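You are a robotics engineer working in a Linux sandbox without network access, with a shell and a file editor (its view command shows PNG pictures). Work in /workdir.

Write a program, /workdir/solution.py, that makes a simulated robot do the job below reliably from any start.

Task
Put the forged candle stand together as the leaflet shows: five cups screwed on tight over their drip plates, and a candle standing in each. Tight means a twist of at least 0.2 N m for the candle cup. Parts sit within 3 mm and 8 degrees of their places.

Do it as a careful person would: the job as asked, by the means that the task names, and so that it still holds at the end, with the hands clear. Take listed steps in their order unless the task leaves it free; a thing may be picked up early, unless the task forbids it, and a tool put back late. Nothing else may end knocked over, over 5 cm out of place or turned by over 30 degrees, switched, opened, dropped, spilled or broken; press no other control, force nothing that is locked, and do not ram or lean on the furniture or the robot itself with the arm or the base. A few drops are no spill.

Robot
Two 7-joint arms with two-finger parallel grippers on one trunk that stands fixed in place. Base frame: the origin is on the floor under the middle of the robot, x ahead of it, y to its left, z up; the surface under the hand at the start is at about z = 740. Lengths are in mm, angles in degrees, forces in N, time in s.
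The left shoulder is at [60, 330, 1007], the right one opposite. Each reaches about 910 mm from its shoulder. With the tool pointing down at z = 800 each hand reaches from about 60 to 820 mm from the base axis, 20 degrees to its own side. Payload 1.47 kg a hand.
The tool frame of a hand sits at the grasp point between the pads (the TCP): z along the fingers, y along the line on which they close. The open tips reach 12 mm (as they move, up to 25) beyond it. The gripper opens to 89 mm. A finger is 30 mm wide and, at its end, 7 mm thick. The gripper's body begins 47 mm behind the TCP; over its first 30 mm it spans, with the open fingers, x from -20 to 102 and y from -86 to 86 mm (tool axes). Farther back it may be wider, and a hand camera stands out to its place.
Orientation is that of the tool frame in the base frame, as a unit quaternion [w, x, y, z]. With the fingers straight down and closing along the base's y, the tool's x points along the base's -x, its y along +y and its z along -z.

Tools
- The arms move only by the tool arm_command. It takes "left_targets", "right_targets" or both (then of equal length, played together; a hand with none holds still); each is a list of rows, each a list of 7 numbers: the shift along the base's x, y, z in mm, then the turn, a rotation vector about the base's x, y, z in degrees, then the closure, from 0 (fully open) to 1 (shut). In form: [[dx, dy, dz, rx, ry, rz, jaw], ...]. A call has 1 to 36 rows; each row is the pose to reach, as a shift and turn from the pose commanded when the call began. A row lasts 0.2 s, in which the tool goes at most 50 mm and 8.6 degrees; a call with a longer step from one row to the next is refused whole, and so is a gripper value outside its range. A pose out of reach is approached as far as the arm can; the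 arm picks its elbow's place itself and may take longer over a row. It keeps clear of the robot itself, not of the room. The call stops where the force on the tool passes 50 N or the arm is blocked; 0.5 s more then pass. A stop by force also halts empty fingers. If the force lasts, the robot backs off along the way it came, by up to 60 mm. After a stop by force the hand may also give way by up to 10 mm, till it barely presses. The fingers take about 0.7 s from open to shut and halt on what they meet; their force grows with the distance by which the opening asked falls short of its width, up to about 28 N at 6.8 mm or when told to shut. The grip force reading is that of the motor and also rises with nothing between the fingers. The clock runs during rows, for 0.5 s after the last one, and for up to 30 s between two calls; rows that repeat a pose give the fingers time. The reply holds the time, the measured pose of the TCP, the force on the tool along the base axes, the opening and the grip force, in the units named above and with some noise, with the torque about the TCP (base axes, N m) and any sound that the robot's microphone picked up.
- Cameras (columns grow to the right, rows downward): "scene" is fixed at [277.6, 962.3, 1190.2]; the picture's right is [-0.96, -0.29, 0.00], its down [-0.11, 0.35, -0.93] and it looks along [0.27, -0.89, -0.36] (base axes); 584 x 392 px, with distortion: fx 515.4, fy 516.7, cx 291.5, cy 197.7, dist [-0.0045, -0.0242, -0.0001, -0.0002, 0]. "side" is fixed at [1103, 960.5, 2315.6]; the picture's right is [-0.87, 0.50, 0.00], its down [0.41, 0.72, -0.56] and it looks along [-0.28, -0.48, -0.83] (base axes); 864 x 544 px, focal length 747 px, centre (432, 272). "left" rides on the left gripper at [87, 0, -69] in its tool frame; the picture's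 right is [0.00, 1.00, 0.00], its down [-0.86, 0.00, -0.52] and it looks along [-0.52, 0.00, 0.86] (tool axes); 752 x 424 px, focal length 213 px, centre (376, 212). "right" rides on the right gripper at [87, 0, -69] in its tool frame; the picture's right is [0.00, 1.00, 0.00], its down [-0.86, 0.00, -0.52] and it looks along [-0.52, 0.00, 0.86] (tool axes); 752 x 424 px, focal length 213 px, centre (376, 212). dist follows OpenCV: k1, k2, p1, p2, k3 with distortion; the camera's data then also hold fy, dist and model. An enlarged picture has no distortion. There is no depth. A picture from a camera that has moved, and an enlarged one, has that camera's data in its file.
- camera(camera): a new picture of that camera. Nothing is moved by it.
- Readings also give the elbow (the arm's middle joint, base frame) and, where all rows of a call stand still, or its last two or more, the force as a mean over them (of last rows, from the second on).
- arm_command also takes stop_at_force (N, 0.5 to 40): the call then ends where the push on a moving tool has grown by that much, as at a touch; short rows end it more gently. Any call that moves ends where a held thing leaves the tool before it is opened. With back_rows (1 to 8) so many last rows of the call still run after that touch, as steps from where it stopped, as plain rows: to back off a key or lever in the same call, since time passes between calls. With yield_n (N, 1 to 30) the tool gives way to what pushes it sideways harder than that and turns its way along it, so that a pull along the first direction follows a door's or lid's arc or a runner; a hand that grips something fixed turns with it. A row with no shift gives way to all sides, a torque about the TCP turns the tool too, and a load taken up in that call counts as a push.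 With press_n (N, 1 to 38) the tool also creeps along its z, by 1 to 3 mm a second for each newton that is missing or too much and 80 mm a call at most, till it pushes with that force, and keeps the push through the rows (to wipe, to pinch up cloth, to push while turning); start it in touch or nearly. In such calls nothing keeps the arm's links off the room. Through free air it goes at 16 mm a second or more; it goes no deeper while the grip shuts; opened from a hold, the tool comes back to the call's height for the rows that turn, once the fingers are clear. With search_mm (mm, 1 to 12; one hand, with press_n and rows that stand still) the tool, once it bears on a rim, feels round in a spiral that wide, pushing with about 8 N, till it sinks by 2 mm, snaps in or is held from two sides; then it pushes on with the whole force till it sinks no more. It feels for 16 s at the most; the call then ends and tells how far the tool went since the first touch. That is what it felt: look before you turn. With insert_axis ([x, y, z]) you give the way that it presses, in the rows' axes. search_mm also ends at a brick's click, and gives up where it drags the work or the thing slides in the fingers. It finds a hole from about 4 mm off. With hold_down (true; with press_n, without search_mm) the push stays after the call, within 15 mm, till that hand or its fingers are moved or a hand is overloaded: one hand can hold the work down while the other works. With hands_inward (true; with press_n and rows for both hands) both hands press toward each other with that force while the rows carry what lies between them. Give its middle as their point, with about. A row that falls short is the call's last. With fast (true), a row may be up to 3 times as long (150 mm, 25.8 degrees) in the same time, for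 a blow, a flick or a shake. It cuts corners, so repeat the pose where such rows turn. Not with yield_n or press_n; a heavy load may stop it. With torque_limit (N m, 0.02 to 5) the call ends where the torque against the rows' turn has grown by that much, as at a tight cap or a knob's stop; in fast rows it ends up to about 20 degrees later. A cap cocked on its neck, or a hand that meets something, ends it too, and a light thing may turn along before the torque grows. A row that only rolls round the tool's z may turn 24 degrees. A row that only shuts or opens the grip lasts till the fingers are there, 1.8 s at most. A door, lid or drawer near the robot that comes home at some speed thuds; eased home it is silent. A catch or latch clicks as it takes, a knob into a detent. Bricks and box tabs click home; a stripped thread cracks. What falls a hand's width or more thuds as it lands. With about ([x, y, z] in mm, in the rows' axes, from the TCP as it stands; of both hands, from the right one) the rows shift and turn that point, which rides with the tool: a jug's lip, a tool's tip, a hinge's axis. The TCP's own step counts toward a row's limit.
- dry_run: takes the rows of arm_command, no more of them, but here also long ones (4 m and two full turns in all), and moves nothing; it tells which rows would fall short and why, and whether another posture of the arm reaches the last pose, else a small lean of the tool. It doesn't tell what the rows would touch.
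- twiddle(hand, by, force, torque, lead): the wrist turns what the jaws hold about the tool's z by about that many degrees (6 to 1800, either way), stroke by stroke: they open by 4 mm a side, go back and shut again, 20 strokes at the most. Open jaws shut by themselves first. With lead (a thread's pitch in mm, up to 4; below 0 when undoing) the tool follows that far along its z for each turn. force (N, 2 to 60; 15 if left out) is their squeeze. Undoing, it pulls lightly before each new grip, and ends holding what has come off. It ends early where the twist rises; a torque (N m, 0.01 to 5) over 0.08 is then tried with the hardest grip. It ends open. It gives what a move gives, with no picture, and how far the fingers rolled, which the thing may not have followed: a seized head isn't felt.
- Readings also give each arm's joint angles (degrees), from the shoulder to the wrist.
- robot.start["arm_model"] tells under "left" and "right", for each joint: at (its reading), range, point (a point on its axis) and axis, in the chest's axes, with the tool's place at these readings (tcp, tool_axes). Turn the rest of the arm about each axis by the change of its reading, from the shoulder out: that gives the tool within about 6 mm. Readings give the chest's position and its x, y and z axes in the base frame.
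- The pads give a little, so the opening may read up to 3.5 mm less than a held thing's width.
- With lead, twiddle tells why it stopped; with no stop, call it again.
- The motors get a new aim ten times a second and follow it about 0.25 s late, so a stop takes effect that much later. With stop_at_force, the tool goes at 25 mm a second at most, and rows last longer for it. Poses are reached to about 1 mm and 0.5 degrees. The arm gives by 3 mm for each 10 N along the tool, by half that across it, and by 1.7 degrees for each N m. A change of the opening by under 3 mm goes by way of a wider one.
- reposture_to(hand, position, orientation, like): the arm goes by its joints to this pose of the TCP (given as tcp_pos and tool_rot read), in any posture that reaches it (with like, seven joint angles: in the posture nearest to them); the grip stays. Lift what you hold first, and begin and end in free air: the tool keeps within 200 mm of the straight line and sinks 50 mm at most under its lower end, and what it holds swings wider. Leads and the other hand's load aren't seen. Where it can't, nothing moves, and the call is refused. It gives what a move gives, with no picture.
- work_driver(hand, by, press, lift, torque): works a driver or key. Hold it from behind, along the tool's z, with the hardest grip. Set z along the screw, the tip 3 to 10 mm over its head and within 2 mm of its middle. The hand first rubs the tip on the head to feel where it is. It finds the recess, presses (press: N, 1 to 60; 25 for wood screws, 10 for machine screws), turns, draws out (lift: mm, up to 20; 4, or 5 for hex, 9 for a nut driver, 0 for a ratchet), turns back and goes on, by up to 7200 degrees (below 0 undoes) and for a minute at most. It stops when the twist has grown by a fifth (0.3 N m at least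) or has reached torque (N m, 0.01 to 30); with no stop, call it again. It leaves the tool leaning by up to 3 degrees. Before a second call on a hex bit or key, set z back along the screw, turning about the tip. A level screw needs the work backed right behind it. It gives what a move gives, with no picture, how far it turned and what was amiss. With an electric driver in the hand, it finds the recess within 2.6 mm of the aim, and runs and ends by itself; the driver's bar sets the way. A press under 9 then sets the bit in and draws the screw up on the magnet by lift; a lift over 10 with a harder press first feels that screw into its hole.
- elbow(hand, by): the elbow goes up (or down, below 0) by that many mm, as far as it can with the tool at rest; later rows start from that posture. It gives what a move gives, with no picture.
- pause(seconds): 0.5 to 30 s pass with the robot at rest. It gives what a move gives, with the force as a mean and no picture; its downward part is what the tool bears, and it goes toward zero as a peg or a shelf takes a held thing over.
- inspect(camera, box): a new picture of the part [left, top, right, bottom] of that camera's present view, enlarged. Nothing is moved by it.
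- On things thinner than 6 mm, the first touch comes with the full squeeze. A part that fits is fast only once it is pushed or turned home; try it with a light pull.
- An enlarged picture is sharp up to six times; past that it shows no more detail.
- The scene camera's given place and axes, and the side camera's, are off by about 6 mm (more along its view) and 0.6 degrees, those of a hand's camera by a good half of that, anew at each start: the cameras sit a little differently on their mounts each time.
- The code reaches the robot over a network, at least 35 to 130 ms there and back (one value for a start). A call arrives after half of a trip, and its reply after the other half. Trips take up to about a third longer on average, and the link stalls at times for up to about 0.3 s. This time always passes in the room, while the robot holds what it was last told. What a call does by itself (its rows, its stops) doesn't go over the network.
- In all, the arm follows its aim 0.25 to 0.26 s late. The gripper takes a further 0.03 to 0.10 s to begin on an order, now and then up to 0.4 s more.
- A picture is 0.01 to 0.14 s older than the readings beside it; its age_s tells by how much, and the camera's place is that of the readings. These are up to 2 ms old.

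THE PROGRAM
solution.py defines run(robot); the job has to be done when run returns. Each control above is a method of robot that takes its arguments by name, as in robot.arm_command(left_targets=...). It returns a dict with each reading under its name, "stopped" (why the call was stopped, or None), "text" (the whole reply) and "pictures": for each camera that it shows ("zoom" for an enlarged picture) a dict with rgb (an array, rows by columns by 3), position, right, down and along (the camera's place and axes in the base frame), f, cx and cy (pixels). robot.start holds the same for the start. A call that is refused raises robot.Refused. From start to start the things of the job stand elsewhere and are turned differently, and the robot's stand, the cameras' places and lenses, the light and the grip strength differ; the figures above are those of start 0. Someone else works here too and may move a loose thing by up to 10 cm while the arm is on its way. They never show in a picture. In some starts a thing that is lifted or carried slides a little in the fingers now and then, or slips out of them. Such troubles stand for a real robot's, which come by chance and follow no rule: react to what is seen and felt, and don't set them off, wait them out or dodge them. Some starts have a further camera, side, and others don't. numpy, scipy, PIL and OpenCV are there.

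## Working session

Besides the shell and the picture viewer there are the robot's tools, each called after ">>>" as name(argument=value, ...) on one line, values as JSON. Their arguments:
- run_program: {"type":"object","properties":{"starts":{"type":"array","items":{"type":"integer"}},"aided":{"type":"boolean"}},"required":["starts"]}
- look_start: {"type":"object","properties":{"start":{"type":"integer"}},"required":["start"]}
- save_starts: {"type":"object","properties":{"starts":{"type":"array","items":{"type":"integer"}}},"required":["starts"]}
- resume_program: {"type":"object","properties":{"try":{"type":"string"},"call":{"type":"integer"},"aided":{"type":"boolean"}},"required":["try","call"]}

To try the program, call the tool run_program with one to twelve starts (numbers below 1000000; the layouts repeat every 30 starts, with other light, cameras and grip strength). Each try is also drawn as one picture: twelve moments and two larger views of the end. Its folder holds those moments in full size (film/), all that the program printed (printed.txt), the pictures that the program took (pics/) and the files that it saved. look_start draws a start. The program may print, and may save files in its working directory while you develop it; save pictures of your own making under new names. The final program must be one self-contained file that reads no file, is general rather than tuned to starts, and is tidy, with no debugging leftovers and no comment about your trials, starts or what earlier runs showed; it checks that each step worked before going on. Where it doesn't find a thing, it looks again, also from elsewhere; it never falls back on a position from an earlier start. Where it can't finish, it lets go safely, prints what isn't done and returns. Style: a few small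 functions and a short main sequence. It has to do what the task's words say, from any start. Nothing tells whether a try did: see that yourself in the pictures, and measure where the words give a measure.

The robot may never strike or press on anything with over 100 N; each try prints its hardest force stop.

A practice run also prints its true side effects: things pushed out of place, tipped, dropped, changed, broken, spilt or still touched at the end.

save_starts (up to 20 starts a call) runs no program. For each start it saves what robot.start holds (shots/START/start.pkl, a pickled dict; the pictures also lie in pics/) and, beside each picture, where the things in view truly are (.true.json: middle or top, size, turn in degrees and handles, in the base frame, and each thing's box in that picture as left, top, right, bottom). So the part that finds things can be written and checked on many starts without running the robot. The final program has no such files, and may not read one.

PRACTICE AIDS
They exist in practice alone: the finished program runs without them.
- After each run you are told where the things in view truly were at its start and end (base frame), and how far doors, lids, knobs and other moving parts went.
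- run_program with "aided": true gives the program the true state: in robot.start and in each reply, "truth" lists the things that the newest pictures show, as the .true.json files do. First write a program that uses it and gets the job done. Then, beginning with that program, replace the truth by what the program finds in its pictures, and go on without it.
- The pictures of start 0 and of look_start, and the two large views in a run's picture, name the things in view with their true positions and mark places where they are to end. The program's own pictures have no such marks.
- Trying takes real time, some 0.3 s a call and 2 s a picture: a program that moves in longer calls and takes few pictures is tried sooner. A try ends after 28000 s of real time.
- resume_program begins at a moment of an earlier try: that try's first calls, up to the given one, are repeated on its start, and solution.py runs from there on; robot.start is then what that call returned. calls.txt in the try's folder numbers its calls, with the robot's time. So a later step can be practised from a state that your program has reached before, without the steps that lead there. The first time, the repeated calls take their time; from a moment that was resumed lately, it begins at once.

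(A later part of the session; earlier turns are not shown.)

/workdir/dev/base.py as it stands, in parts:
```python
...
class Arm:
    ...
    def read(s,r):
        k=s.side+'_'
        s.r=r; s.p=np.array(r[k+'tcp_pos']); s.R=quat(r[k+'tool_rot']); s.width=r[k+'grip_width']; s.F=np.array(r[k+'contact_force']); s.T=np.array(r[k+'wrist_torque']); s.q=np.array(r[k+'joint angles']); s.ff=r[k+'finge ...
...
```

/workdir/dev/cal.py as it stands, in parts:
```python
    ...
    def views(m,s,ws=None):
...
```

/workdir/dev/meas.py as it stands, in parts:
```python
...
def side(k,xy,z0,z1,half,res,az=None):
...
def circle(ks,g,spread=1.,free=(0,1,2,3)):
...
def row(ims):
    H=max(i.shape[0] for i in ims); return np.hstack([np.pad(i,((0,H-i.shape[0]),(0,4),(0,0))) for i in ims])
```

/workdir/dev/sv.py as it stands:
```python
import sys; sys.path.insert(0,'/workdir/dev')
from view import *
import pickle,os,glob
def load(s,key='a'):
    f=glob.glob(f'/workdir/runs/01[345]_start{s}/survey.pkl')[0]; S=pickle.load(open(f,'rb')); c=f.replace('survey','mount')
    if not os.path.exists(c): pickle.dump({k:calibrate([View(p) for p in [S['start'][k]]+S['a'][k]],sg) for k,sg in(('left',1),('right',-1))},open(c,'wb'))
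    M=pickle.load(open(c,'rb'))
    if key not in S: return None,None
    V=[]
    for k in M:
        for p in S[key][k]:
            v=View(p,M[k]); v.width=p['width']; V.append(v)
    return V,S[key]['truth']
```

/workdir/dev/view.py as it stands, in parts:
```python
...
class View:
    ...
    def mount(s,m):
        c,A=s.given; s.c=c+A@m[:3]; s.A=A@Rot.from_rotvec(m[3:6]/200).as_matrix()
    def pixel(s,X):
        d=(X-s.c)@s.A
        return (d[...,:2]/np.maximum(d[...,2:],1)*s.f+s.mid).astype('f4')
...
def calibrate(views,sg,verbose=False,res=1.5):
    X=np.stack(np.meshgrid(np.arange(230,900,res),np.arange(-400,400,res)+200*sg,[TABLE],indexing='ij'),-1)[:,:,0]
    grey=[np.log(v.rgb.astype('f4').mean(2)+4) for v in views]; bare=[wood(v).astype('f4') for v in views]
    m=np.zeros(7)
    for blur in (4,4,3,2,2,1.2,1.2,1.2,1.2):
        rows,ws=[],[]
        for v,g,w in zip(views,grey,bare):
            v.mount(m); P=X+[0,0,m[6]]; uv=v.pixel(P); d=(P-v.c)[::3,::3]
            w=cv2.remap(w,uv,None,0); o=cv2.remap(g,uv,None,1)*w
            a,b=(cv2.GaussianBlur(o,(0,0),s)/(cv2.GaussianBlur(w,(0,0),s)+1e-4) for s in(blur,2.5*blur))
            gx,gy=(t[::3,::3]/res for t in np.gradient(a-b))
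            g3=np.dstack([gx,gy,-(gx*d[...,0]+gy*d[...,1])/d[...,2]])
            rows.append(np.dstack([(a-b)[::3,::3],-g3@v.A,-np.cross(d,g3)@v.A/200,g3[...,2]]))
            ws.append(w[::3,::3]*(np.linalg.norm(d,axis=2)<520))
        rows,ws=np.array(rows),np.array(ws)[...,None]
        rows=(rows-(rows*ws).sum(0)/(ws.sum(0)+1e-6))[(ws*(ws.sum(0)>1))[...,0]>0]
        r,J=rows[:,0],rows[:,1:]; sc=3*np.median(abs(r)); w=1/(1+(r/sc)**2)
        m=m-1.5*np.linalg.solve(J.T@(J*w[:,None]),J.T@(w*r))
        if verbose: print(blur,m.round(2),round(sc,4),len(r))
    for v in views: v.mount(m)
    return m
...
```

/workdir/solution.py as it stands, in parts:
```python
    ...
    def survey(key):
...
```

View /tmp/m.png

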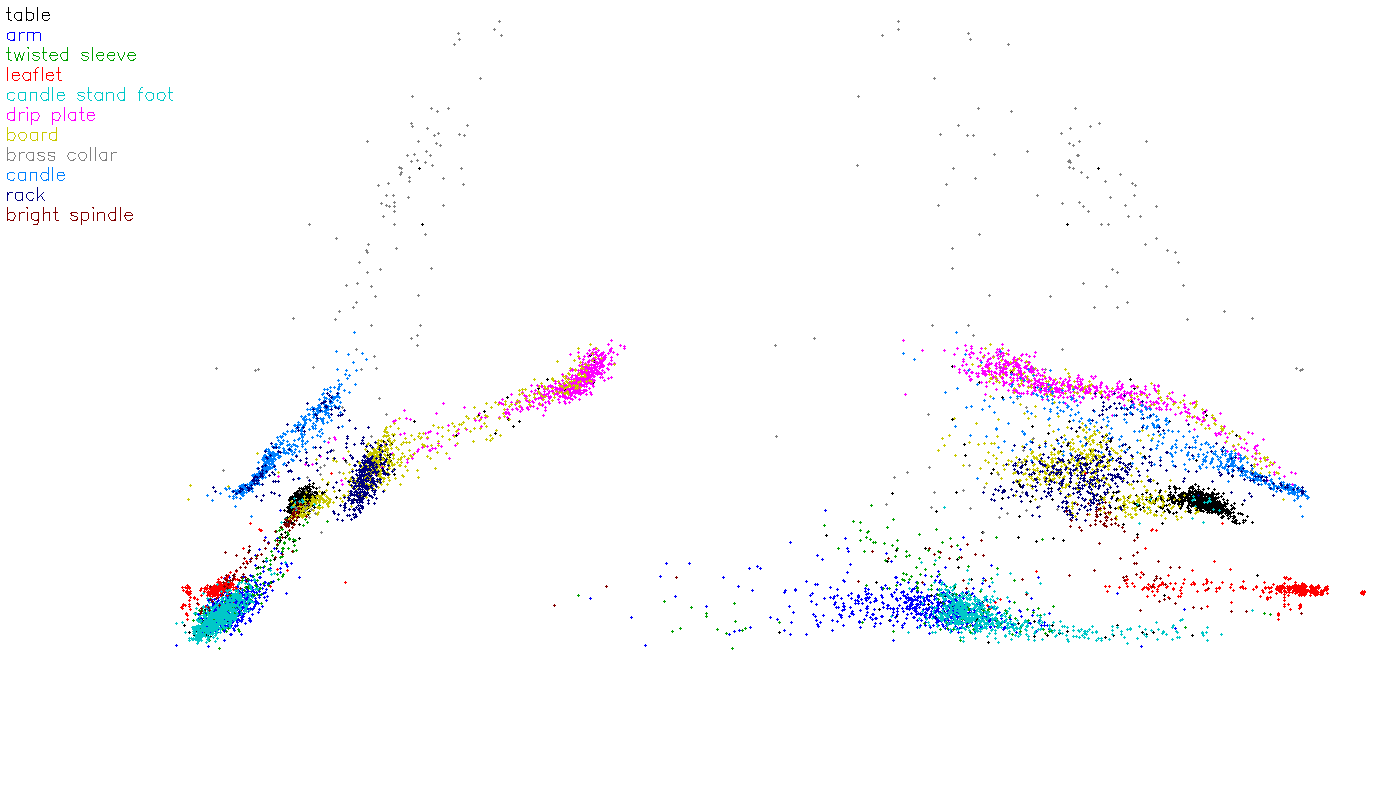

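```bash
cd /workdir; cat > dev/det.py <<'E'
import sys; sys.path.insert(0,'/workdir/dev')
from sv import *
PALETTE={'table':[(0,0),(.01,-.03)],'grey':[(-.11,-.22),(-.06,-.13)],'wax':[(-.08,.03),(-.03,.1),(.03,.2)],'brown':[(.1,.05)],'copper':[(.27,.16),(.39,.23)],'brass':[(.08,.4),(.15,.7)]}
CL=list(PALETTE)
def classes(v):
    l=np.log(cv2.GaussianBlur(v.rgb.astype('f4'),(0,0),0.6)+10)
    X=np.stack(np.meshgrid(np.arange(250,850,8.),np.arange(-500,650,8.),[740.]),-1).reshape(-1,3); uv=v.pixel(X).astype(int); ok=(uv[:,0]>100)&(uv[:,0]<650)&(uv[:,1]>0)&(uv[:,1]<240)
    l-=np.median(l[uv[ok,1],uv[ok,0]],0); a,b=l[...,0]-l[...,1],l[...,1]-l[...,2]
    d=np.array([np.min([np.hypot(1.7*(a-p),b-q) for p,q in c],0) for c in PALETTE.values()])
    d[0]+=np.clip(-l[...,1]-.9,0,1)*.4
    k=(d.argmin(0)+1).astype('u1')
    cv2.fillPoly(k,[np.array([(345,222),(407,222),(470,330),(500,365),(620,385),(660,424),(92,424),(132,385),(252,365),(282,330)])],0)
    return k
CELL=3.; XS=np.arange(190,1080,CELL); YS=np.arange(-620,780,CELL); ZS=np.arange(744,850,7.)
def votes(V):
    n=np.zeros((7,len(ZS),len(XS),len(YS)),'f4')
    G=np.stack(np.meshgrid(XS,YS,[0.],indexing='ij'),-1)[:,:,0].astype('f4')
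    for v in V:
        k=classes(v); w=np.clip(2.2-np.linalg.norm(G[...,:2]-v.c[:2],axis=-1)/280,0,1).astype('f4')
        for i,z in enumerate(ZS):
            K=np.array([[v.f,0,v.mid[0]],[0,v.f,v.mid[1]],[0,0,1]])@v.A.T@np.array([[0,CELL,XS[0]-v.c[0]],[CELL,0,YS[0]-v.c[1]],[0,0,z-v.c[2]]])
            o=cv2.warpPerspective(k,K,(len(YS),len(XS)),flags=cv2.INTER_NEAREST|cv2.WARP_INVERSE_MAP)
            for c in range(1,7): n[c,i]+=(o==c)*w
    return n[1:]
COL=np.array([(200,170,130),(90,90,100),(230,230,120),(120,70,30),(255,110,40),(220,170,0)],'u1')
if __name__=='__main__':
    import time
    V,T=load(int(sys.argv[1]),sys.argv[2]); t=time.time(); n=votes(V); print(time.time()-t)
    tot=n.sum(0); occ=(n[0]<.15*tot)&(tot>1.5)
    up=np.cumprod(occ,0); H=up.sum(0)
    cl=(n[1:]*up).sum(1).argmax(0)+1
    a=np.where(H[...,None]>0,COL[cl],255).astype('u1'); b=cv2.applyColorMap((H*16).clip(0,255).astype('u1'),cv2.COLORMAP_TURBO)[...,::-1]
    top=np.hstack([cv2.resize(i[::-1,::-1],None,fx=1.7,fy=1.7,interpolation=0) for i in(a,b)])
    k=np.r_[[(0,0,0)],COL].astype('u1'); low=np.hstack([V[2].rgb,k[classes(V[2])]]); low2=np.hstack([V[10].rgb,k[classes(V[10])]])
    cv2.imwrite('/tmp/m.png',np.vstack([top[:,:1504],low,low2])[...,::-1])
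E
python3 dev/det.py 0 b
```

```text
2.275235176086426
```

View /tmp/m.png

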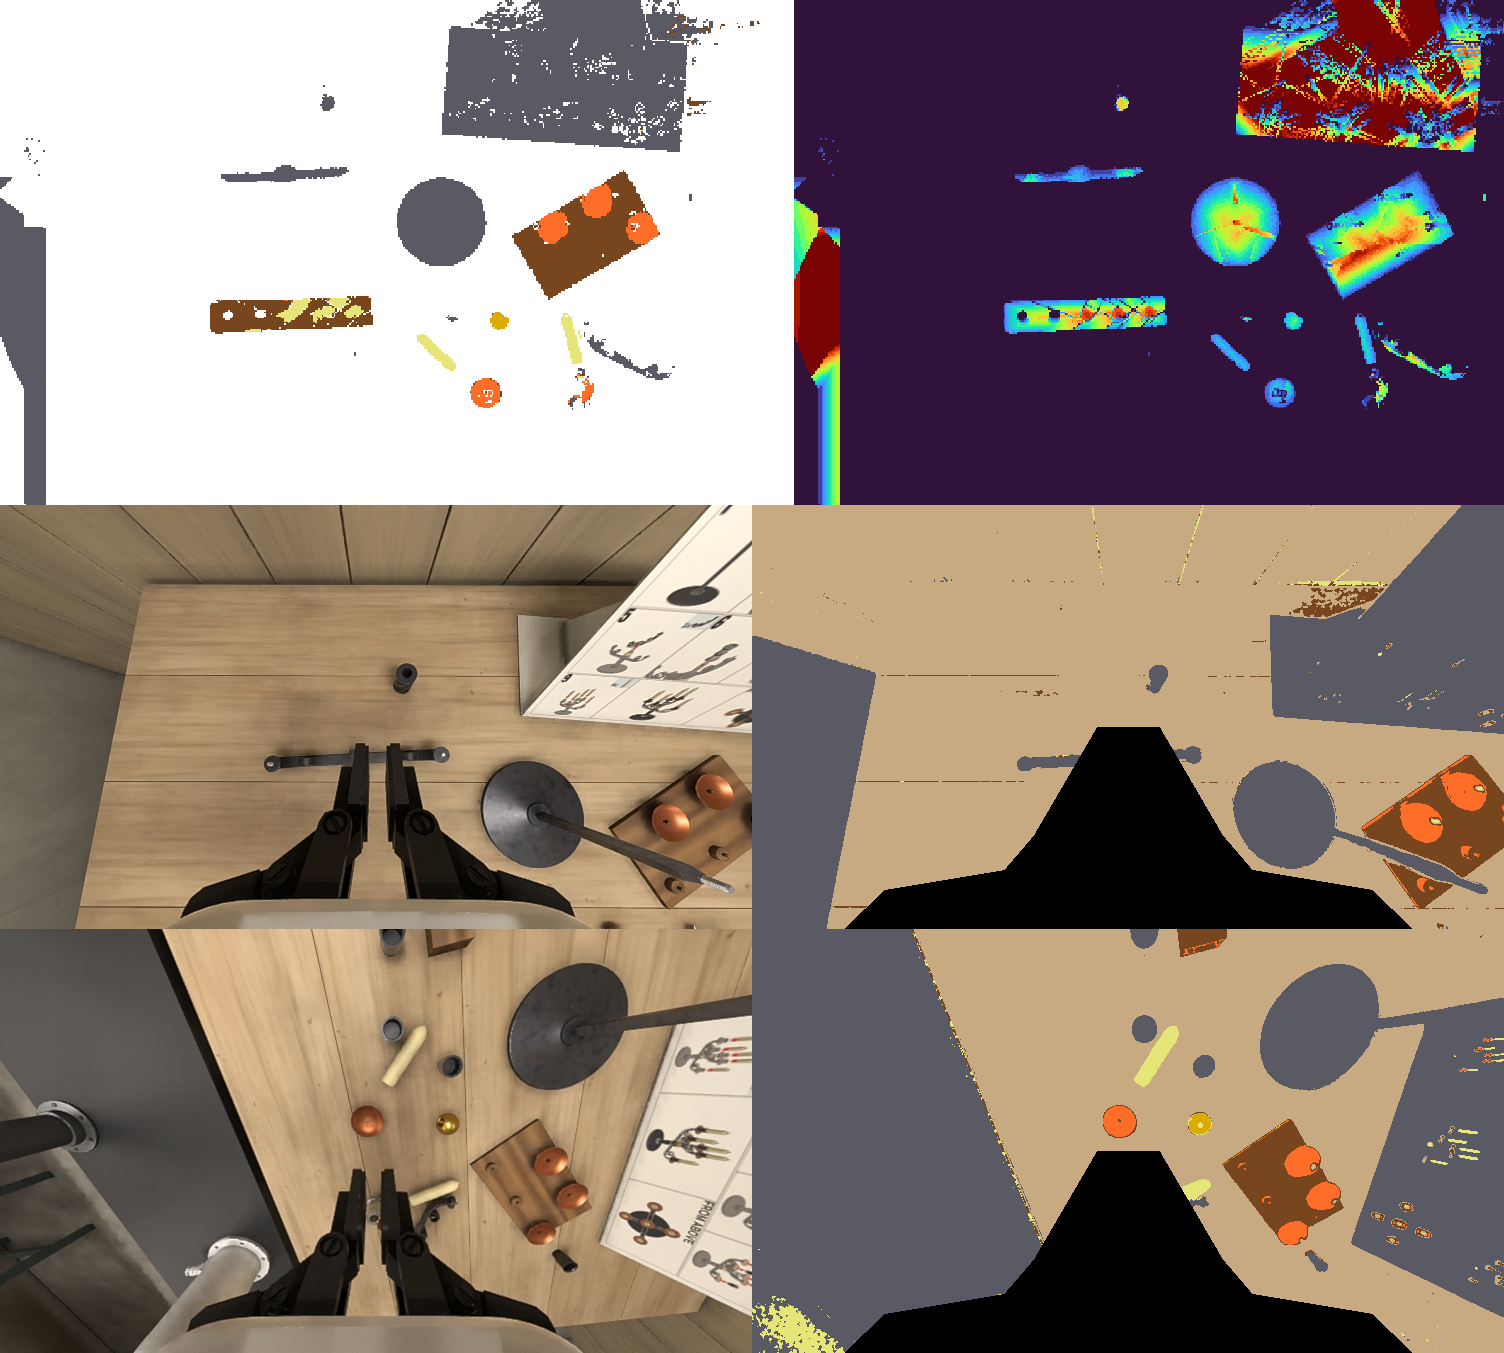

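```bash
cd /workdir; sed -i 's/        m=m-1.5\*np.linalg.solve(J.T@(J\*w\[:,None\]),J.T@(w\*r))/        J=J[:,:6]; m[:6]-=1.5*np.linalg.solve(J.T@(J*w[:,None]),J.T@(w*r))/' dev/view.py; rm runs/013*/mount.pkl; cat > /tmp/t.py <<'E'
import sys; sys.path.insert(0,'/workdir/dev')
from view import *
import pickle
S=pickle.load(open('/workdir/runs/012_start16/survey.pkl','rb'))
M={side:calibrate([View(p) for p in [S['start'][side]]+S[side]],sg,False) for side,sg in(('left',1),('right',-1))}; print(M)
pickle.dump(M,open('/tmp/M16.pkl','wb'))
from meas import *
print('stud top',circle([0,2,3,5,6,7,9],[502,154,940.5,2],1)[0])
print('foot rim',circle([1,4,8,10],[502,154,749,80],1)[0],'boss',circle([1,4,8,10],[502,154,764,17],1)[0])
print('collar out',circle([11,12],[678,203,766,12.5])[0],'cup',circle([34,35,36],[546,-117,774,12.3],.7)[0],'plate',circle([37,38,39,40],[654.2,-230.3,757.5,3.5],1)[0])
print('seat',circle([21,25,27,28],[710,553,786,12],1)[0],circle([22,26],[699,303,786,12],1)[0])
c=np.array([704.65,428.3]); n=np.array([np.cos(np.radians(-2.5)),np.sin(np.radians(-2.5))])
a=side(24,c+8*n,732,800,145,.19,87.5); b=side(23,c+15*n,735,770,25,.08,87.5); d=side(25,c+7*n+[4,95],735,805,48,.1,87.5)
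e=row([b,d]); W=max(a.shape[1],e.shape[1])
def top(k,xy,z,half,res,az):
    v=V[k]; u=np.arange(-half[0],half[0],res); w=np.arange(-half[1],half[1],res); e=np.array([np.cos(np.radians(az)),np.sin(np.radians(az)),0]); n=np.array([-e[1],e[0],0])
    im=cv2.remap(v.rgb,v.pixel(np.array([*xy,z])+u[None,:,None]*e+w[:,None,None]*n),None,2); im=(255*(im/255.)**.6).astype('u1'); o=im.copy()
    for t in range(-100,101,5): cv2.line(o,(int((t+half[0])/res),0),(int((t+half[0])/res),2000),(0,255,255)); cv2.line(o,(0,int((t+half[1])/res)),(3000,int((t+half[1])/res)),(0,255,255))
    return (im*.75+o*.25).astype('u1')
f=row([top(19,c,756,(20,20),.1,87.5),top(30,(818.9,200.4),756,(100,20),.18,83)])
cv2.imwrite('/tmp/m.png',np.vstack([np.pad(i,((0,4),(0,W-i.shape[1]),(0,0))) for i in(a,e,f)])[...,::-1])
E
python3 /tmp/t.py
```

```text
{'left': array([-1.36508644,  2.25944542,  3.61710325,  0.04777055, -0.06814845,
        0.53423916,  0.        ]), 'right': array([-2.61945608,  4.51084918,  2.25054109,  0.3440511 ,  1.46126509,
        0.01867023,  0.        ])}
stud top [502.38 154.21 941.19   2.16]
foot rim [502.4  154.31 749.23  79.9 ] boss [502.4  154.34 763.44  17.11]
collar out [678.01 203.26 765.98  12.47] cup [ 545.84 -117.31  774.43   12.28] plate [ 654.16 -230.33  757.81    3.43]
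seat [710.1  553.25 786.34  11.86] [699.32 303.43 785.79  11.79]
```

View /tmp/m.png

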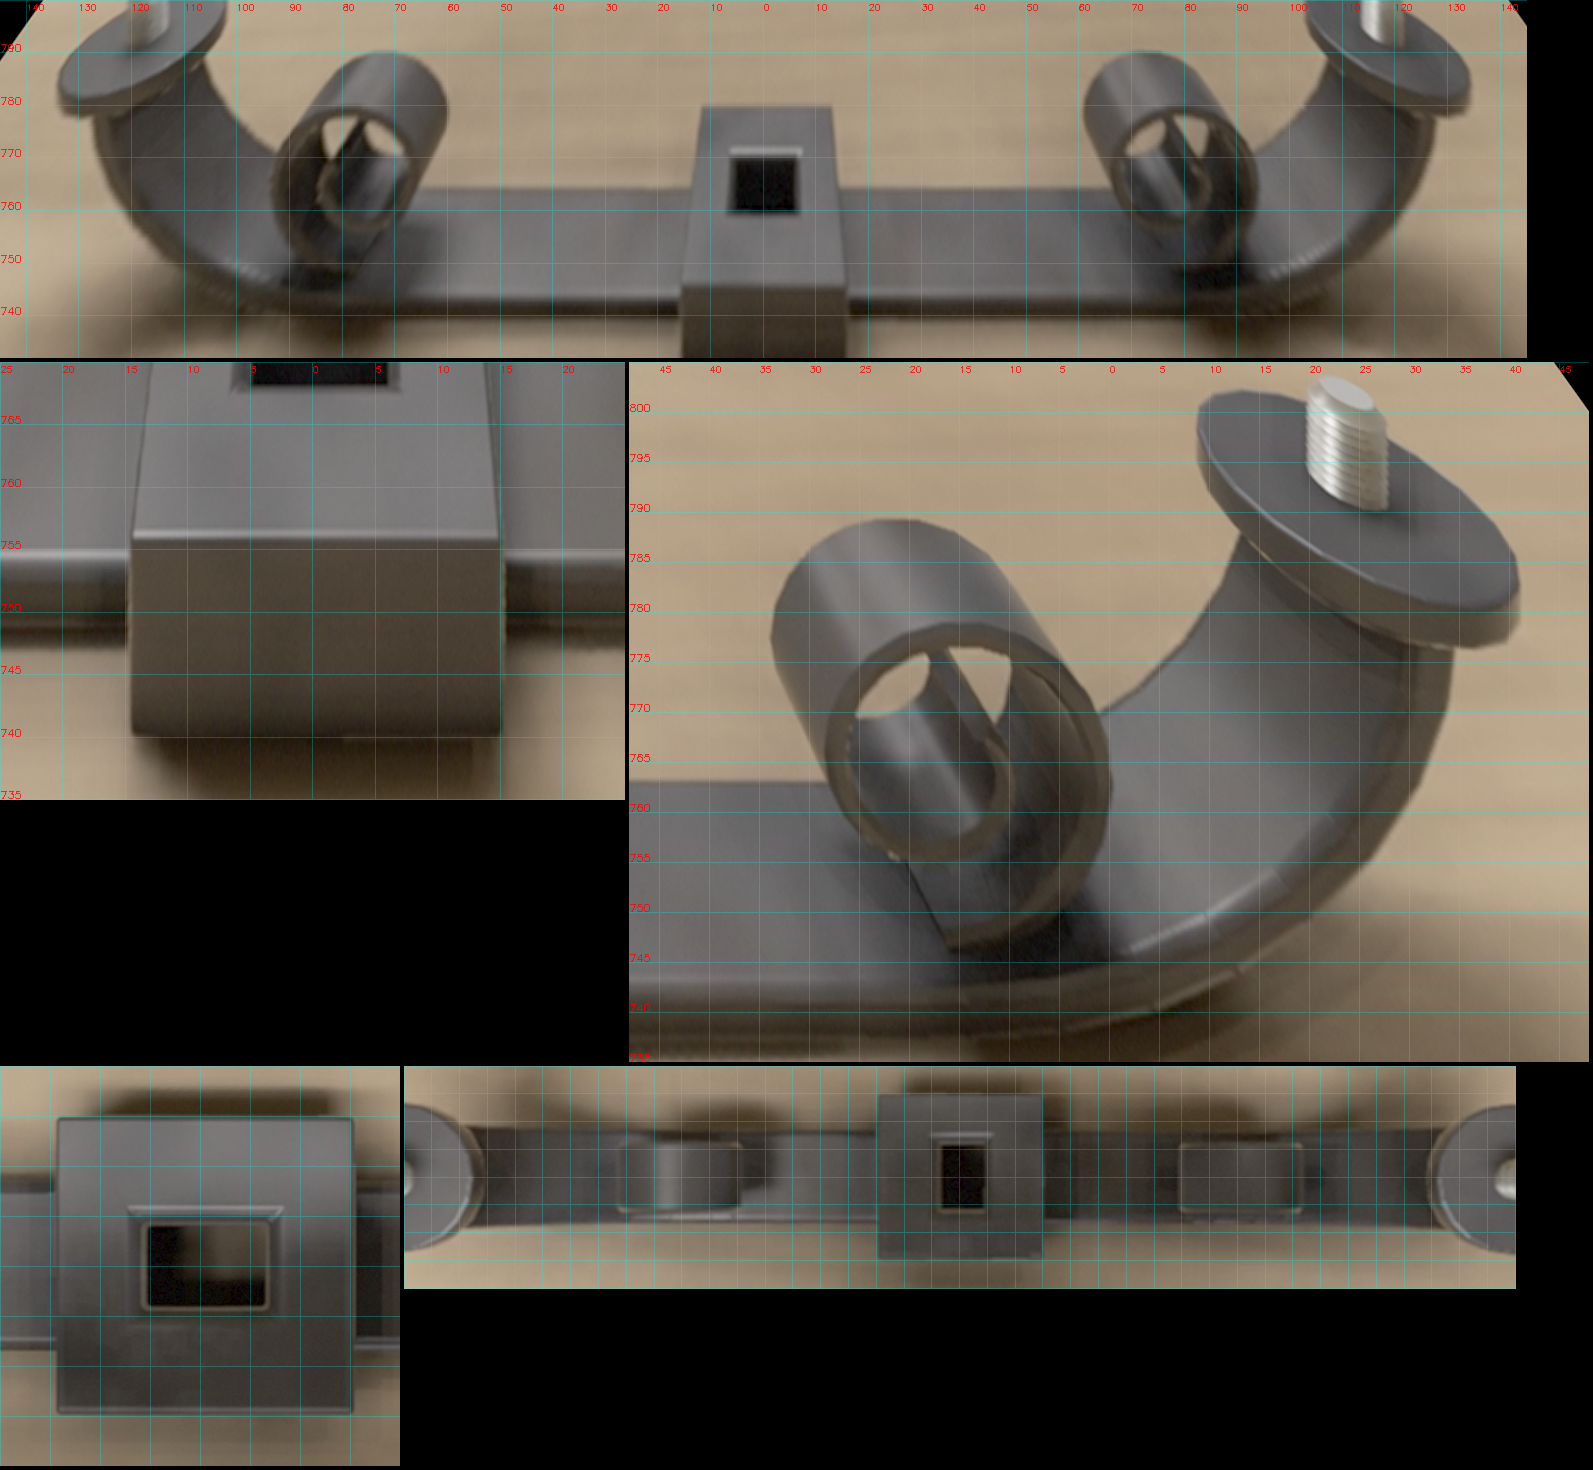

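```bash
mkdir -p /workdir/src; cd /workdir/src; cat > a_shapes.py <<'E'
"""Puts the forged candle stand together: foot, stack, drip plates, cups and candles.

Lengths are in mm and angles in degrees. A pose is a 4 x 4 matrix in the base frame.
"""
from collections import namedtuple

import cv2
import numpy as np
from scipy import ndimage
from scipy.spatial import cKDTree
from scipy.spatial.transform import Rotation

TABLE = 740.
UP = np.array([0., 0., 1.])


class Trouble(Exception):
    """A step did not work."""


# ---------------------------------------------------------------- poses

def shift(x=0., y=0., z=0.):
    pose = np.eye(4)
    pose[:3, 3] = x, y, z
    return pose


def spin(x=0., y=0., z=0.):
    pose = np.eye(4)
    pose[:3, :3] = Rotation.from_rotvec([x, y, z], degrees=True).as_matrix()
    return pose


def apply(pose, points):
    return np.asarray(points) @ pose[:3, :3].T + pose[:3, 3]


def nudged(pose, step, pivot):
    """The pose shifted by step[:3] and turned by step[3:] about the pivot."""
    return shift(*(pivot + step[:3])) @ spin(*step[3:]) @ shift(*-pivot) @ pose


def step_between(a, b):
    turn = Rotation.from_matrix(b[:3, :3] @ a[:3, :3].T).as_rotvec(degrees=True)
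    return np.r_[b[:3, 3] - a[:3, 3], turn]


def unit(v):
    return v / (np.linalg.norm(v, axis=-1, keepdims=True) + 1e-9)


def heading(v):
    return np.degrees(np.arctan2(v[1], v[0]))


def wrap(angle, period=360):
    return (angle + period / 2) % period - period / 2


def lean(pose):
    return np.degrees(np.arccos(np.clip(pose[2, 2], -1, 1)))


# ---------------------------------------------------------------- the parts

def mesh(grid):
    """Samples on the edges of a tube of rings: point, tangent, both face normals, kind of edge.

    The kind is 1 for a sharp edge, 0 for one that shows only as an outline, -1 for a hollow one.
    """
    after = np.roll(grid, -1, 1)
    normal = unit(np.cross(after[:-1] - grid[1:], after[1:] - grid[:-1]))
    padded = np.concatenate([normal[:1], normal, normal[-1:]])
    rows = []
    for a, b, n1, n2 in ((grid, after, padded[:-1], padded[1:]),
                         (grid[:-1], grid[1:], normal, np.roll(normal, 1, 1))):
        for a, b, n1, n2 in zip(*(t.reshape(-1, 3) for t in (a, b, n1, n2))):
            hollow = np.cross(n1, n2) @ (b - a) < -1e-6
            kind = -1 if hollow else float(not .85 < n1 @ n2 < 1 - 1e-7)
            count = int(np.linalg.norm(b - a) / 2) + 1
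            rows += [np.r_[a + (b - a) * (k + .5) / count, unit(b - a), n1, n2, kind] for k in range(count)]
    return np.array(rows)


def lathe(*profile, at=np.eye(4)):
    """A round body from (radius, height) pairs."""
    angle = np.linspace(0, 2 * np.pi, 48, endpoint=False)
    return mesh(np.array([apply(at, np.c_[r * np.cos(angle), r * np.sin(angle), z + 0 * angle]) for r, z in profile]))


def block(*profile):
    """A square-edged body from (half length, half width, height) triples."""
    return mesh(np.array([[(x, y, z), (-x, y, z), (-x, -y, z), (x, -y, z)] for x, y, z in profile], float))


def stud(at):
    return lathe((3, 0), (3, 8.7), (2.1, 10), at=at)


def scrolled_arm(span, rise, scroll_at, scroll, hole):
    parts = [block((*hole, 0), (15, 15, 0), (15, 15, 16), (hole[0] + 1.2, hole[1] + 1.2, 16), (*hole, 14.8))]
    bend = rise - 7
    arc = [(15, 3, 0)] + [(span - bend + bend * np.sin(a), 3 + bend - bend * np.cos(a), a)
                          for a in np.linspace(0, np.pi / 2, 7)]
    for side in (spin(), spin(z=180)):
        parts += [mesh(np.array([apply(side, [(x - t * np.sin(a), y, z + t * np.cos(a))
                                              for y, t in ((8, 3), (-8, 3), (-8, -3), (8, -3))]) for x, z, a in arc])),
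                  lathe((scroll - 2.5, -6), (scroll, -6), (scroll, 6), (scroll - 2.5, 6),
                        at=side @ shift(scroll_at, 0, 7 + scroll) @ spin(x=90)),
                  lathe((12, -4), (12, 0), (3, 0), at=side @ shift(span, 0, rise)),
                  stud(side @ shift(span, 0, rise))]
    return np.vstack(parts)


Kind = namedtuple("Kind", "edges colour count height width")
KINDS = {
    "foot": Kind(np.vstack([lathe((80, 0), (80, 9.2), (17, 19)), lathe((17, 19), (17, 24), (8, 24)),
                            block((6, 4, 24), (6, 4, 178), (3, 3, 188)), stud(shift(z=191))]), "iron", 1, 201, 8),
    "long arm": Kind(scrolled_arm(125, 46, 79, 15.5, (6.5, 4.5)), "iron", 1, 16, 30),
    "short arm": Kind(scrolled_arm(88, 40, 51, 12, (4.5, 6.5)), "iron", 1, 16, 30),
    "plate": Kind(lathe((3.4, 0), (10, 0), (19, 2.6), (26.5, 6.6), (26.5, 8), (19, 4.1), (10, 1.5), (3.4, 1.5)),
                  "copper", 5, 8, 53),
    "candle": Kind(lathe((.1, 0), (10.5, 0), (10.5, 79), (8.3, 87), (1, 92), (.6, 100)), "wax", 5, 92, 21),
    "collar": Kind(lathe((8.7, 0), (12.5, 0), (15.7, 3.5), (17.6, 8.5), (18, 13), (17.6, 17.5), (15.7, 22.5),
                         (12.5, 26), (8.7, 26), (7.7, 25)), "brass", 1, 26, 36),
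    "sleeve": Kind(lathe((7.5, 0), (15.9, 0), (15.9, 6), (14.5, 6.1), (14.5, 55.9), (15.9, 56), (15.9, 62), (7.5, 62)),
                   "iron", 1, 62, 32),
    "cup": Kind(lathe((3, 0), (11.5, 0), (11.5, 3), (14, 8), (14, 32), (15, 34), (12.25, 34), (11.05, 32.8)),
                "iron", 5, 34, 30),
    "spindle": Kind(lathe((8.7, 0), (13.7, 0), (13.7, 5), (11, 6), (9.8, 17), (12, 23), (9.8, 29), (11, 40), (13.7, 41),
                          (13.7, 46), (8.7, 46), (7.7, 45)), "steel", 1, 46, 27),
}
E
cat > b_vision.py <<'E'


# ---------------------------------------------------------------- pictures

class View:
    """A picture from a hand camera, with the error of the camera's mount taken out."""

    def __init__(self, picture, mount):
        self.rgb, self.f = picture["rgb"], picture["f"]
        self.middle = np.array([picture["cx"], picture["cy"]]) - .5
        self.given = np.eye(4)
        self.given[:3] = np.array([picture[k] for k in ("right", "down", "along", "position")]).T
        self.correct(mount)
        self.fields = {}

    def correct(self, mount):
        pose = self.given @ shift(*mount[:3]) @ spin(*mount[3:])
        self.eye, self.axes = pose[:3, 3], pose[:3, :3]

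    def pixel(self, points):
        ray = (points - self.eye) @ self.axes
        return (ray[..., :2] / np.maximum(ray[..., 2:], 1) * self.f + self.middle).astype("f4")

    def field(self, blur):
        """Direction of the edges as a doubled angle; its length tells how they stand out."""
        if blur not in self.fields:
            image = cv2.GaussianBlur(np.sqrt(self.rgb.astype("f4") + 4), (0, 0), .6 + .4 * blur)
            gx, gy = cv2.Sobel(image, cv2.CV_32F, 1, 0), cv2.Sobel(image, cv2.CV_32F, 0, 1)
            xx, yy, xy = (cv2.transform(a * b, np.ones((1, 3))) for a, b in ((gx, gx), (gy, gy), (gx, gy)))
            scale = np.sqrt((xx + yy + 1e-6) * (cv2.GaussianBlur(xx + yy, (0, 0), 2.5 + blur) + 6 / (1 + blur)))
            self.fields[blur] = cv2.GaussianBlur(np.dstack([(xx - yy) / scale, 2 * xy / scale]), (0, 0), .4 + .7 * blur)
        return self.fields[blur]


def visible(edges, pose, view):
    """Points and tangents of the edges that should show in the view."""
    to_eye = apply(np.linalg.inv(pose), view.eye) - edges[:, :3]
    one, other = (np.sum(edges[:, k:k + 3] * to_eye, 1) > 0 for k in (6, 9))
    edges = edges[np.where(edges[:, 12] > 0, one | other, (one != other) & (edges[:, 12] == 0))]
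    points = apply(pose, edges[:, :3])
    uv = view.pixel(points)
    keep = np.all((uv > 2) & (uv < np.array(view.rgb.shape[1::-1]) - 3), 1) & ~view.hidden(points)
    return points[keep], edges[keep, 3:6] @ pose[:3, :3].T


def matcher(edges, pose, pivot, views, blur):
    """A function that rates small steps from the pose by how well the edges lie on those of the views."""
    terms, total = [], 0
    for view in views:
        points, tangents = visible(edges, pose, view)
        if len(points) < 10:
            continue
        some = np.linspace(0, len(points) - 1, min(len(points), 80 + 400 // len(views))).astype(int)
        points, tangents = points[some], tangents[some]
        uv = view.pixel(points)
        u, v = unit(view.pixel(points + .5 * tangents) - uv).T
        moves = np.r_[np.eye(3)[:, None] + 0 * points, np.cross(np.radians(np.eye(3))[:, None], points - pivot)]
        slope = (view.pixel(points + moves) - view.pixel(points - moves)) / 2
        pixels = blur * view.f / np.linalg.norm(pivot - view.eye)
        terms.append((view.field(min((0, 2, 4, 8), key=lambda b: abs(b - pixels))), uv, slope.reshape(6, -1),
                      np.c_[v * v - u * u, -2 * u * v].ravel()))
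        total += len(points)

    def rate(steps):
        score = np.zeros(len(steps))
        for field, uv, slope, direction in terms:
            where = (steps.astype("f4") @ slope).reshape(len(steps), -1, 2) + uv
            score += cv2.remap(field, where, None, cv2.INTER_LINEAR).reshape(len(steps), -1) @ direction
        return score / max(total, 1)
    return rate


def fit(edges, pose, views, spread, blurs=(1, .4, 0), axes=np.eye(3), size=100):
    """The pose within the spread (three shifts, three turns, along the axes) that fits the views, and its score."""
    rng = np.random.default_rng(0)
    pivot = apply(pose, edges[:, :3].mean(0))
    basis = np.kron(np.eye(2), axes.T) * np.array(spread, float)[:, None]
    crowd, best = rng.uniform(-1, 1, (4 * size, 6)), np.zeros(6)
    crowd[0] = 0
    for blur in blurs:
        middle = best @ basis
        rate = matcher(edges, nudged(pose, middle, pivot), pivot + middle[:3], views, blur)
        score = rate(crowd @ basis - middle)
        for _ in range(10):
            order = np.argsort(-score)[:size]
            crowd, score = crowd[order], score[order]
            a, b, c = rng.integers(size, size=(3, size))
            trial = np.clip(crowd[a // 2] + .6 * (crowd[b] - crowd[c]) + rng.normal(0, .002, (size, 6)), -1, 1)
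            crowd, score = np.r_[crowd, trial], np.r_[score, rate(trial @ basis - middle)]
        best = crowd[score.argmax()]
    return nudged(pose, best @ basis, pivot), score.max()
E
cat > /workdir/dev/t_fit.py <<'E'
import time,pickle
t=time.time()
exec(open('/workdir/src/a_shapes.py').read()+open('/workdir/src/b_vision.py').read()); print('shapes',time.time()-t,{k:len(v.edges) for k,v in KINDS.items()})
View.hidden=lambda s,p:np.zeros(len(p),bool)
S=pickle.load(open('/workdir/runs/012_start16/survey.pkl','rb')); M=pickle.load(open('/tmp/M16.pkl','rb'))
V=[View(p,np.r_[M[p['side']][:3],np.degrees(M[p['side']][3:6]/200)]) for p in S['shots']]
def draw(v,edges,pose):
    im=(255*(v.rgb/255.)**.7).astype('u1')
    for u in v.pixel(visible(edges,pose,v)[0]): cv2.circle(im,tuple((u*8).round().astype(int).tolist()),10,(0,255,0),-1,cv2.LINE_AA,3)
    return cv2.resize(im,(752,424))
ims=[]
for kind,ks,p,yaw in(('foot',[0,4,5,8,9],(502,154,740),0),('collar',[11,12],(678,203,740),0),('spindle',[13,14],(545,393,740),0),('candle',[15,17],(470,533,745),0),('long arm',[20,24,28],(705,429,740),88),('short arm',[30],(819,201,740),83),('sleeve',[32,33],(572,-26,740),0),('cup',[34,35,36],(545,-116,740),0),('plate',[37,38,40],(655,-230,756),0)):
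    for k in ks:
        t=time.time(); pose,sc=fit(KINDS[kind].edges,shift(*(np.array(p)+[3,-4,0]))@spin(z=yaw),[V[k]],[8,8,0,0,0,8 if 'arm' in kind else 30 if kind=='foot' else 0]); t=time.time()-t
        p2,s2=fit(KINDS[kind].edges,pose,[V[k]],[3,3,3,5,5,0])
        print(kind,k,pose[:3,3].round(2),round(heading(pose[:,0]),1),round(sc,2),round(t,2),' free',step_between(pose,p2).round(2),round(s2,2)); ims.append(draw(V[k],KINDS[kind].edges,pose))
ims=[cv2.resize(i,None,fx=.55,fy=.55,interpolation=cv2.INTER_AREA) for i in ims]
while len(ims)%4: ims.append(ims[0]*0)
cv2.imwrite('/tmp/m.png',np.vstack([np.hstack(ims[i:i+4]) for i in range(0,len(ims),4)])[...,::-1])
E
python3 /workdir/dev/t_fit.py
```

```text
shapes 1.6938133239746094 {'foot': 3904, 'long arm': 4816, 'short arm': 4452, 'plate': 1968, 'candle': 3216, 'collar': 1824, 'sleeve': 2736, 'cup': 1728, 'spindle': 2352}
foot 0 [501.84 153.83 740.  ] 4.6 0.6 0.1  free [-1.37 -1.07 -2.99 -0.26 -0.13  0.  ] 0.73
foot 4 [502.42 153.71 740.  ] 0.5 0.36 0.08  free [-0.89 -0.97  3.14 -4.04  2.47 -0.  ] 0.39
foot 5 [502.13 154.07 740.  ] 5.5 0.49 0.09  free [-3.43  1.08 -2.56 -0.02  0.6  -0.  ] 0.65
foot 8 [499.47 153.88 740.  ] 2.1 0.28 0.08  free [ 3.32  0.37  3.04  0.31 -3.07 -0.  ] 0.34
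foot 9 [511.57 145.29 740.  ] -30.0 0.09 0.08  free [ 2.34  0.25 -2.86 -2.61 -3.23 -0.  ] 0.5
collar 11 [681.11 191.18 740.  ] 0.0 0.1 0.1  free [ 2.01  0.29 -2.48  4.91 -3.42  0.  ] 0.12
collar 12 [687.41 191.07 740.  ] 0.0 0.07 0.1  free [ 3.43 -1.31  2.39 -2.33 -5.    0.  ] 0.09
spindle 13 [540.   396.98 740.  ] 0.0 0.09 0.11  free [ 1.94 -1.5  -0.4  -3.31 -3.71  0.  ] 0.14
spindle 14 [540.02 381.   740.  ] 0.0 0.05 0.1  free [ 3.66  0.54  2.74 -4.99 -5.    0.  ] 0.15
candle 15 [469.07 533.17 745.  ] 0.0 0.62 0.08  free [-4.81  0.79 -2.95  0.52  2.5   0.  ] 0.75
candle 17 [467.45 528.24 745.  ] 0.0 0.48 0.08  free [-3.15  2.64  1.49  1.8   3.98  0.  ] 0.41
long arm 20 [711.37 428.36 740.  ] 84.3 0.13 0.08  free [ 5.28  1.16  1.46 -2.27 -5.   -0.  ] 0.26
long arm 24 [700.31 417.   740.  ] 84.0 0.1 0.08  free [-1.36 -0.76 -1.14  1.27  0.82  0.  ] 0.11
long arm 28 [701.55 429.62 740.  ] 80.2 0.14 0.12  free [-0.76 -2.84 -2.8  -4.   -2.59 -0.  ] 0.14
short arm 30 [817.85 193.77 740.  ] 87.3 0.1 0.08  free [ 4.8  -0.73 -0.75  4.54 -5.    0.  ] 0.16
sleeve 32 [582.46 -37.98 740.  ] 0.0 0.04 0.09  free [ 1.58  0.36 -2.53  3.65  1.86  0.  ] 0.07
sleeve 33 [583.   -29.79 740.  ] 0.0 0.08 0.1  free [ 0.47 -2.42  2.38 -3.2   3.97  0.  ] 0.14
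cup 34 [ 551.72 -127.43  740.  ] 0.0 0.05 0.1  free [-1.72  4.17 -2.74  4.09  4.94  0.  ] 0.05
cup 35 [ 548.55 -113.22  740.  ] 0.0 0.1 0.11  free [-2.35 -4.42  3.12 -5.    5.    0.  ] 0.12
cup 36 [ 556.   -118.63  740.  ] 0.0 0.11 0.1  free [ 3.48 -1.02 -1.39 -4.87 -1.68  0.  ] 0.17
plate 37 [ 659.35 -234.38  756.  ] 0.0 0.07 0.1  free [-0.1  -0.03 -2.96  4.94  5.    0.  ] 0.08
plate 38 [ 658.43 -235.52  756.  ] 0.0 0.09 0.1  free [-1.5   0.06 -2.98 -5.   -4.96  0.  ] 0.09
plate 40 [ 663.02 -242.    756.  ] 0.0 0.19 0.1  free [-0.09  2.72 -0.92 -4.99 -5.    0.  ] 0.31
```

View /tmp/m.png

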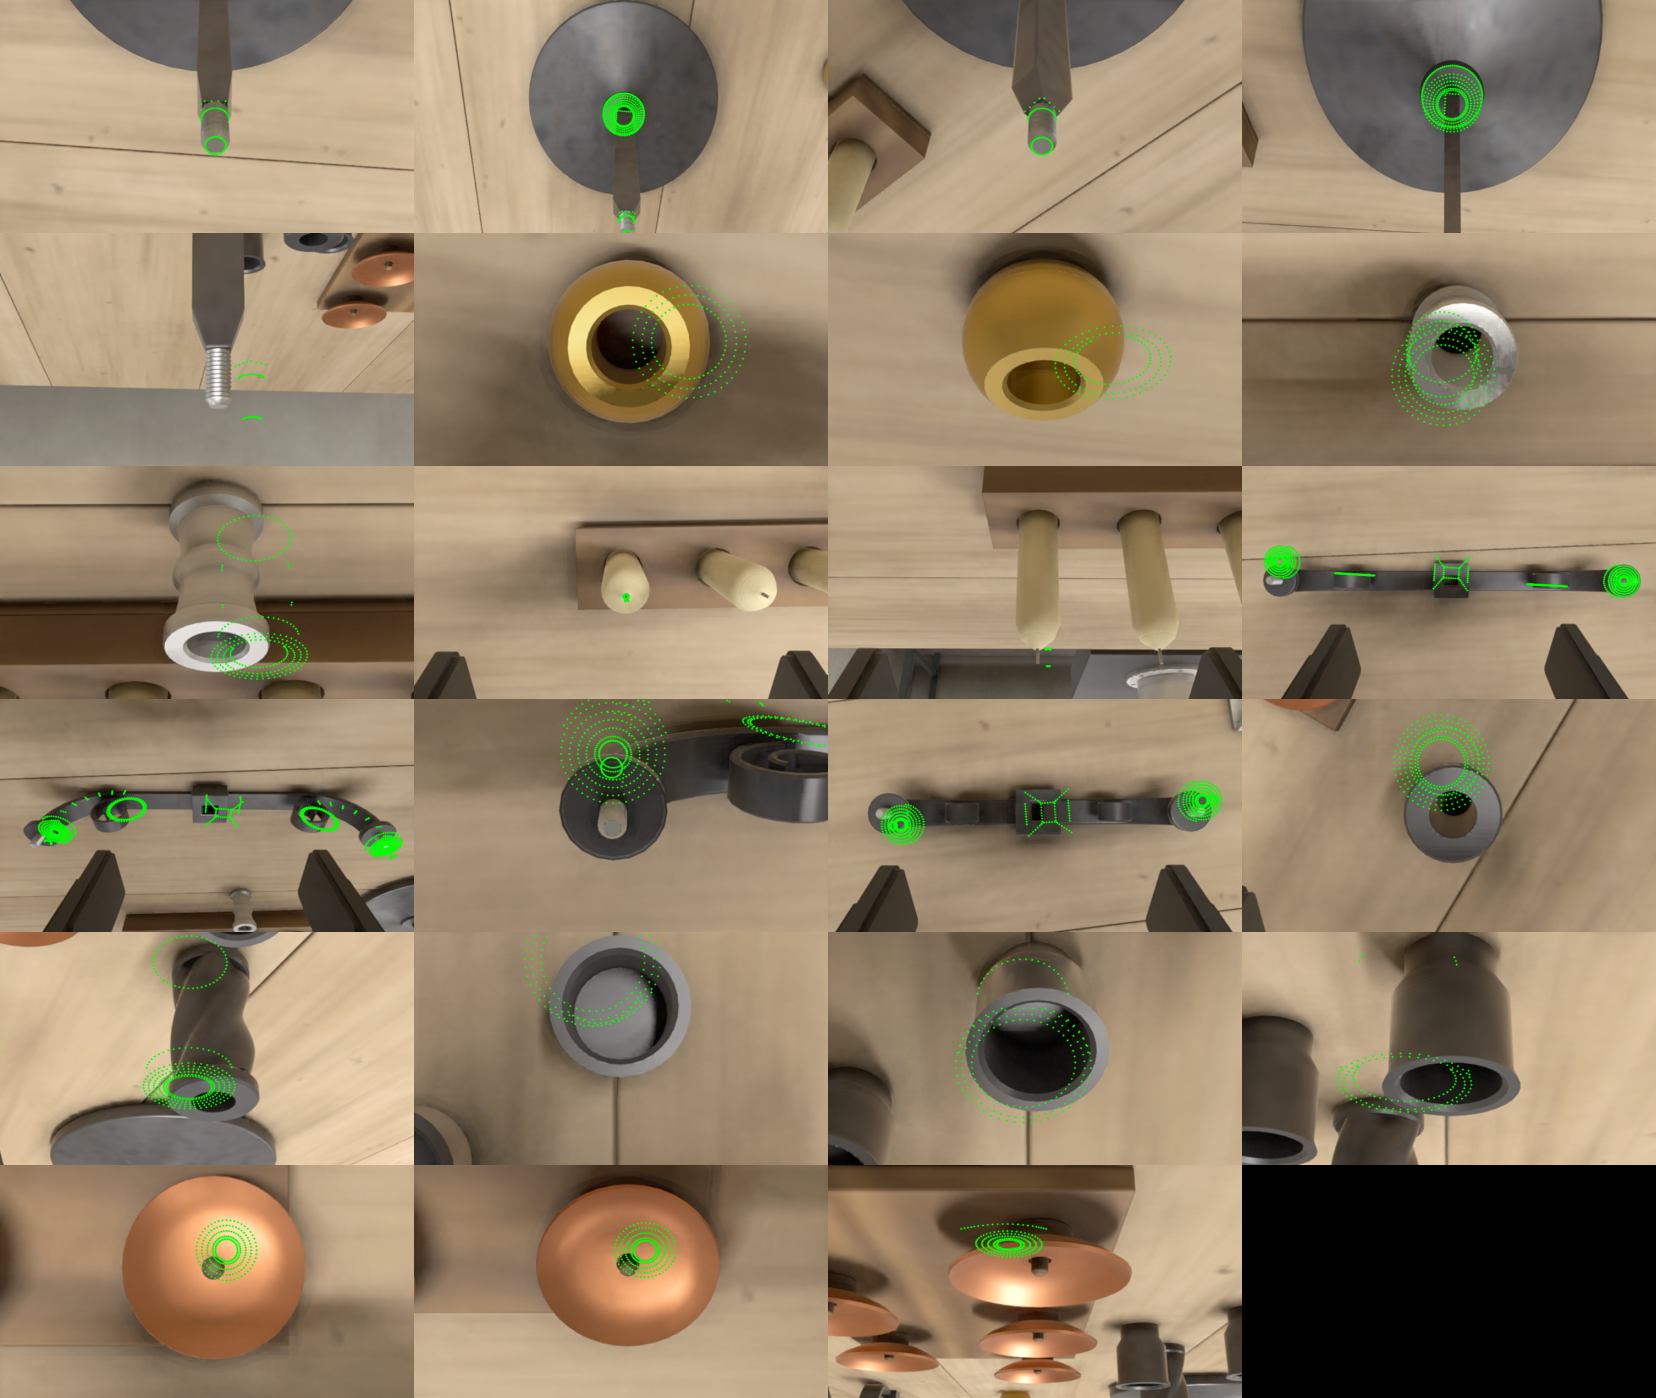

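```bash
cd /workdir/src; python3 - <<'E'
s=open('a_shapes.py').read()
a=s.index("    padded = np.concatenate"); b=s.index("def lathe")
s=s[:a]+'''    padded = np.concatenate([0 * normal[:1], normal, 0 * normal[:1]])
    a, b, one, other = (np.vstack([t.reshape(-1, 3) for t in pair]) for pair in (
        (grid, grid[:-1]), (after, grid[1:]), (padded[:-1], normal), (padded[1:], np.roll(normal, 1, 1))))
    kind = np.where(np.sum(np.cross(one, other) * (b - a), 1) > 1e-6, -1, np.sum(one * other, 1) < .85)
    count = (np.linalg.norm(b - a, axis=1) / 2 + 1).astype(int)
    part = np.concatenate([(np.arange(n) + .5) / n for n in count])[:, None]
    a, b, one, other, kind = (np.repeat(t, count, 0) for t in (a, b, one, other, kind))
    return np.c_[a + part * (b - a), unit(b - a), one, other, kind]


'''+s[b:]
open('a_shapes.py','w').write(s)
E
python3 /workdir/dev/t_fit.py
```

```text
shapes 0.4663858413696289 {'foot': 3904, 'long arm': 4816, 'short arm': 4452, 'plate': 1968, 'candle': 3216, 'collar': 1824, 'sleeve': 2736, 'cup': 1728, 'spindle': 2352}
foot 0 [502.1  153.83 740.  ] 5.0 1.0 0.11  free [-1.01 -0.33 -1.82 -0.07 -0.07 -0.  ] 1.06
foot 4 [502.43 154.29 740.  ] 4.1 0.99 0.08  free [-0.11  0.03  0.08  0.13  0.1  -0.  ] 1.01
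foot 5 [502.14 154.06 740.  ] 5.7 0.89 0.1  free [-0.11  0.17  0.09  0.08  0.05  0.  ] 0.91
foot 8 [502.06 154.13 740.  ] 5.7 0.98 0.08  free [ 0.25  0.05  0.38 -0.    0.33 -0.  ] 1.06
foot 9 [502.5  157.11 740.  ] 3.6 0.72 0.08  free [-0.27  2.06 -0.45  1.01  0.12 -0.  ] 0.72
collar 11 [678.03 203.17 740.  ] 0.0 1.34 0.11  free [ 0.15  0.02  0.06  0.05 -0.44  0.  ] 1.36
collar 12 [677.91 203.37 740.  ] 0.0 1.06 0.1  free [-1.47 -0.21 -1.04  0.04  0.57  0.  ] 1.16
spindle 13 [544.75 392.28 740.  ] 0.0 0.61 0.11  free [ 0.58  0.18  0.43  0.25 -0.67  0.  ] 0.66
spindle 14 [545.3  392.41 740.  ] 0.0 0.83 0.11  free [ 1.63 -0.01  0.77 -0.01 -0.36  0.  ] 0.97
candle 15 [469.28 533.21 745.  ] 0.0 0.71 0.11  free [0.36 0.11 3.   0.03 0.09 0.  ] 0.94
candle 17 [465.69 533.18 745.  ] 0.0 0.42 0.1  free [-2.08  0.15  1.04  0.11  5.    0.  ] 0.65
long arm 20 [704.66 428.71 740.  ] 87.5 0.77 0.08  free [-0.56  0.    0.21  0.06  0.66 -0.  ] 0.8
long arm 24 [705.21 428.4  740.  ] 87.5 0.6 0.08  free [ 0.5  -0.    0.36 -0.01 -0.6  -0.  ] 0.64
long arm 28 [705.39 428.32 740.  ] 88.0 0.64 0.14  free [-0.37  0.35 -1.85  0.33 -0.11 -0.  ] 0.66
short arm 30 [818.93 200.54 740.  ] 83.1 0.82 0.09  free [-0.02  0.01  0.39 -0.1   0.04 -0.  ] 0.85
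sleeve 32 [571.12 -25.78 740.  ] 0.0 0.84 0.09  free [-0.04 -0.12 -0.1  -0.18 -0.04  0.  ] 0.79
sleeve 33 [570.34 -24.49 740.  ] 0.0 0.66 0.1  free [-0.49  0.88 -1.39 -0.9  -0.53  0.  ] 0.75
cup 34 [ 545.91 -117.38  740.  ] 0.0 0.91 0.1  free [-0.92  1.61  1.65  2.55  1.62  0.  ] 0.91
cup 35 [ 545.62 -117.03  740.  ] 0.0 0.81 0.1  free [-0.19  0.5   0.24  1.07  0.37  0.  ] 1.0
cup 36 [ 545.99 -116.71  740.  ] 0.0 0.94 0.1  free [ 0.01  0.74 -0.26  0.36 -0.05  0.  ] 0.99
plate 37 [ 653.98 -230.34  756.  ] 0.0 1.09 0.09  free [-0.01  0.03  1.55 -0.74 -3.36  0.  ] 1.34
plate 38 [ 654.13 -230.38  756.  ] 0.0 1.0 0.09  free [0.95 0.01 0.95 0.02 1.38 0.  ] 1.02
plate 40 [ 654.37 -229.94  756.  ] 0.0 0.97 0.11  free [ 0.01 -0.76  0.35  0.16 -0.08  0.  ] 1.07
```

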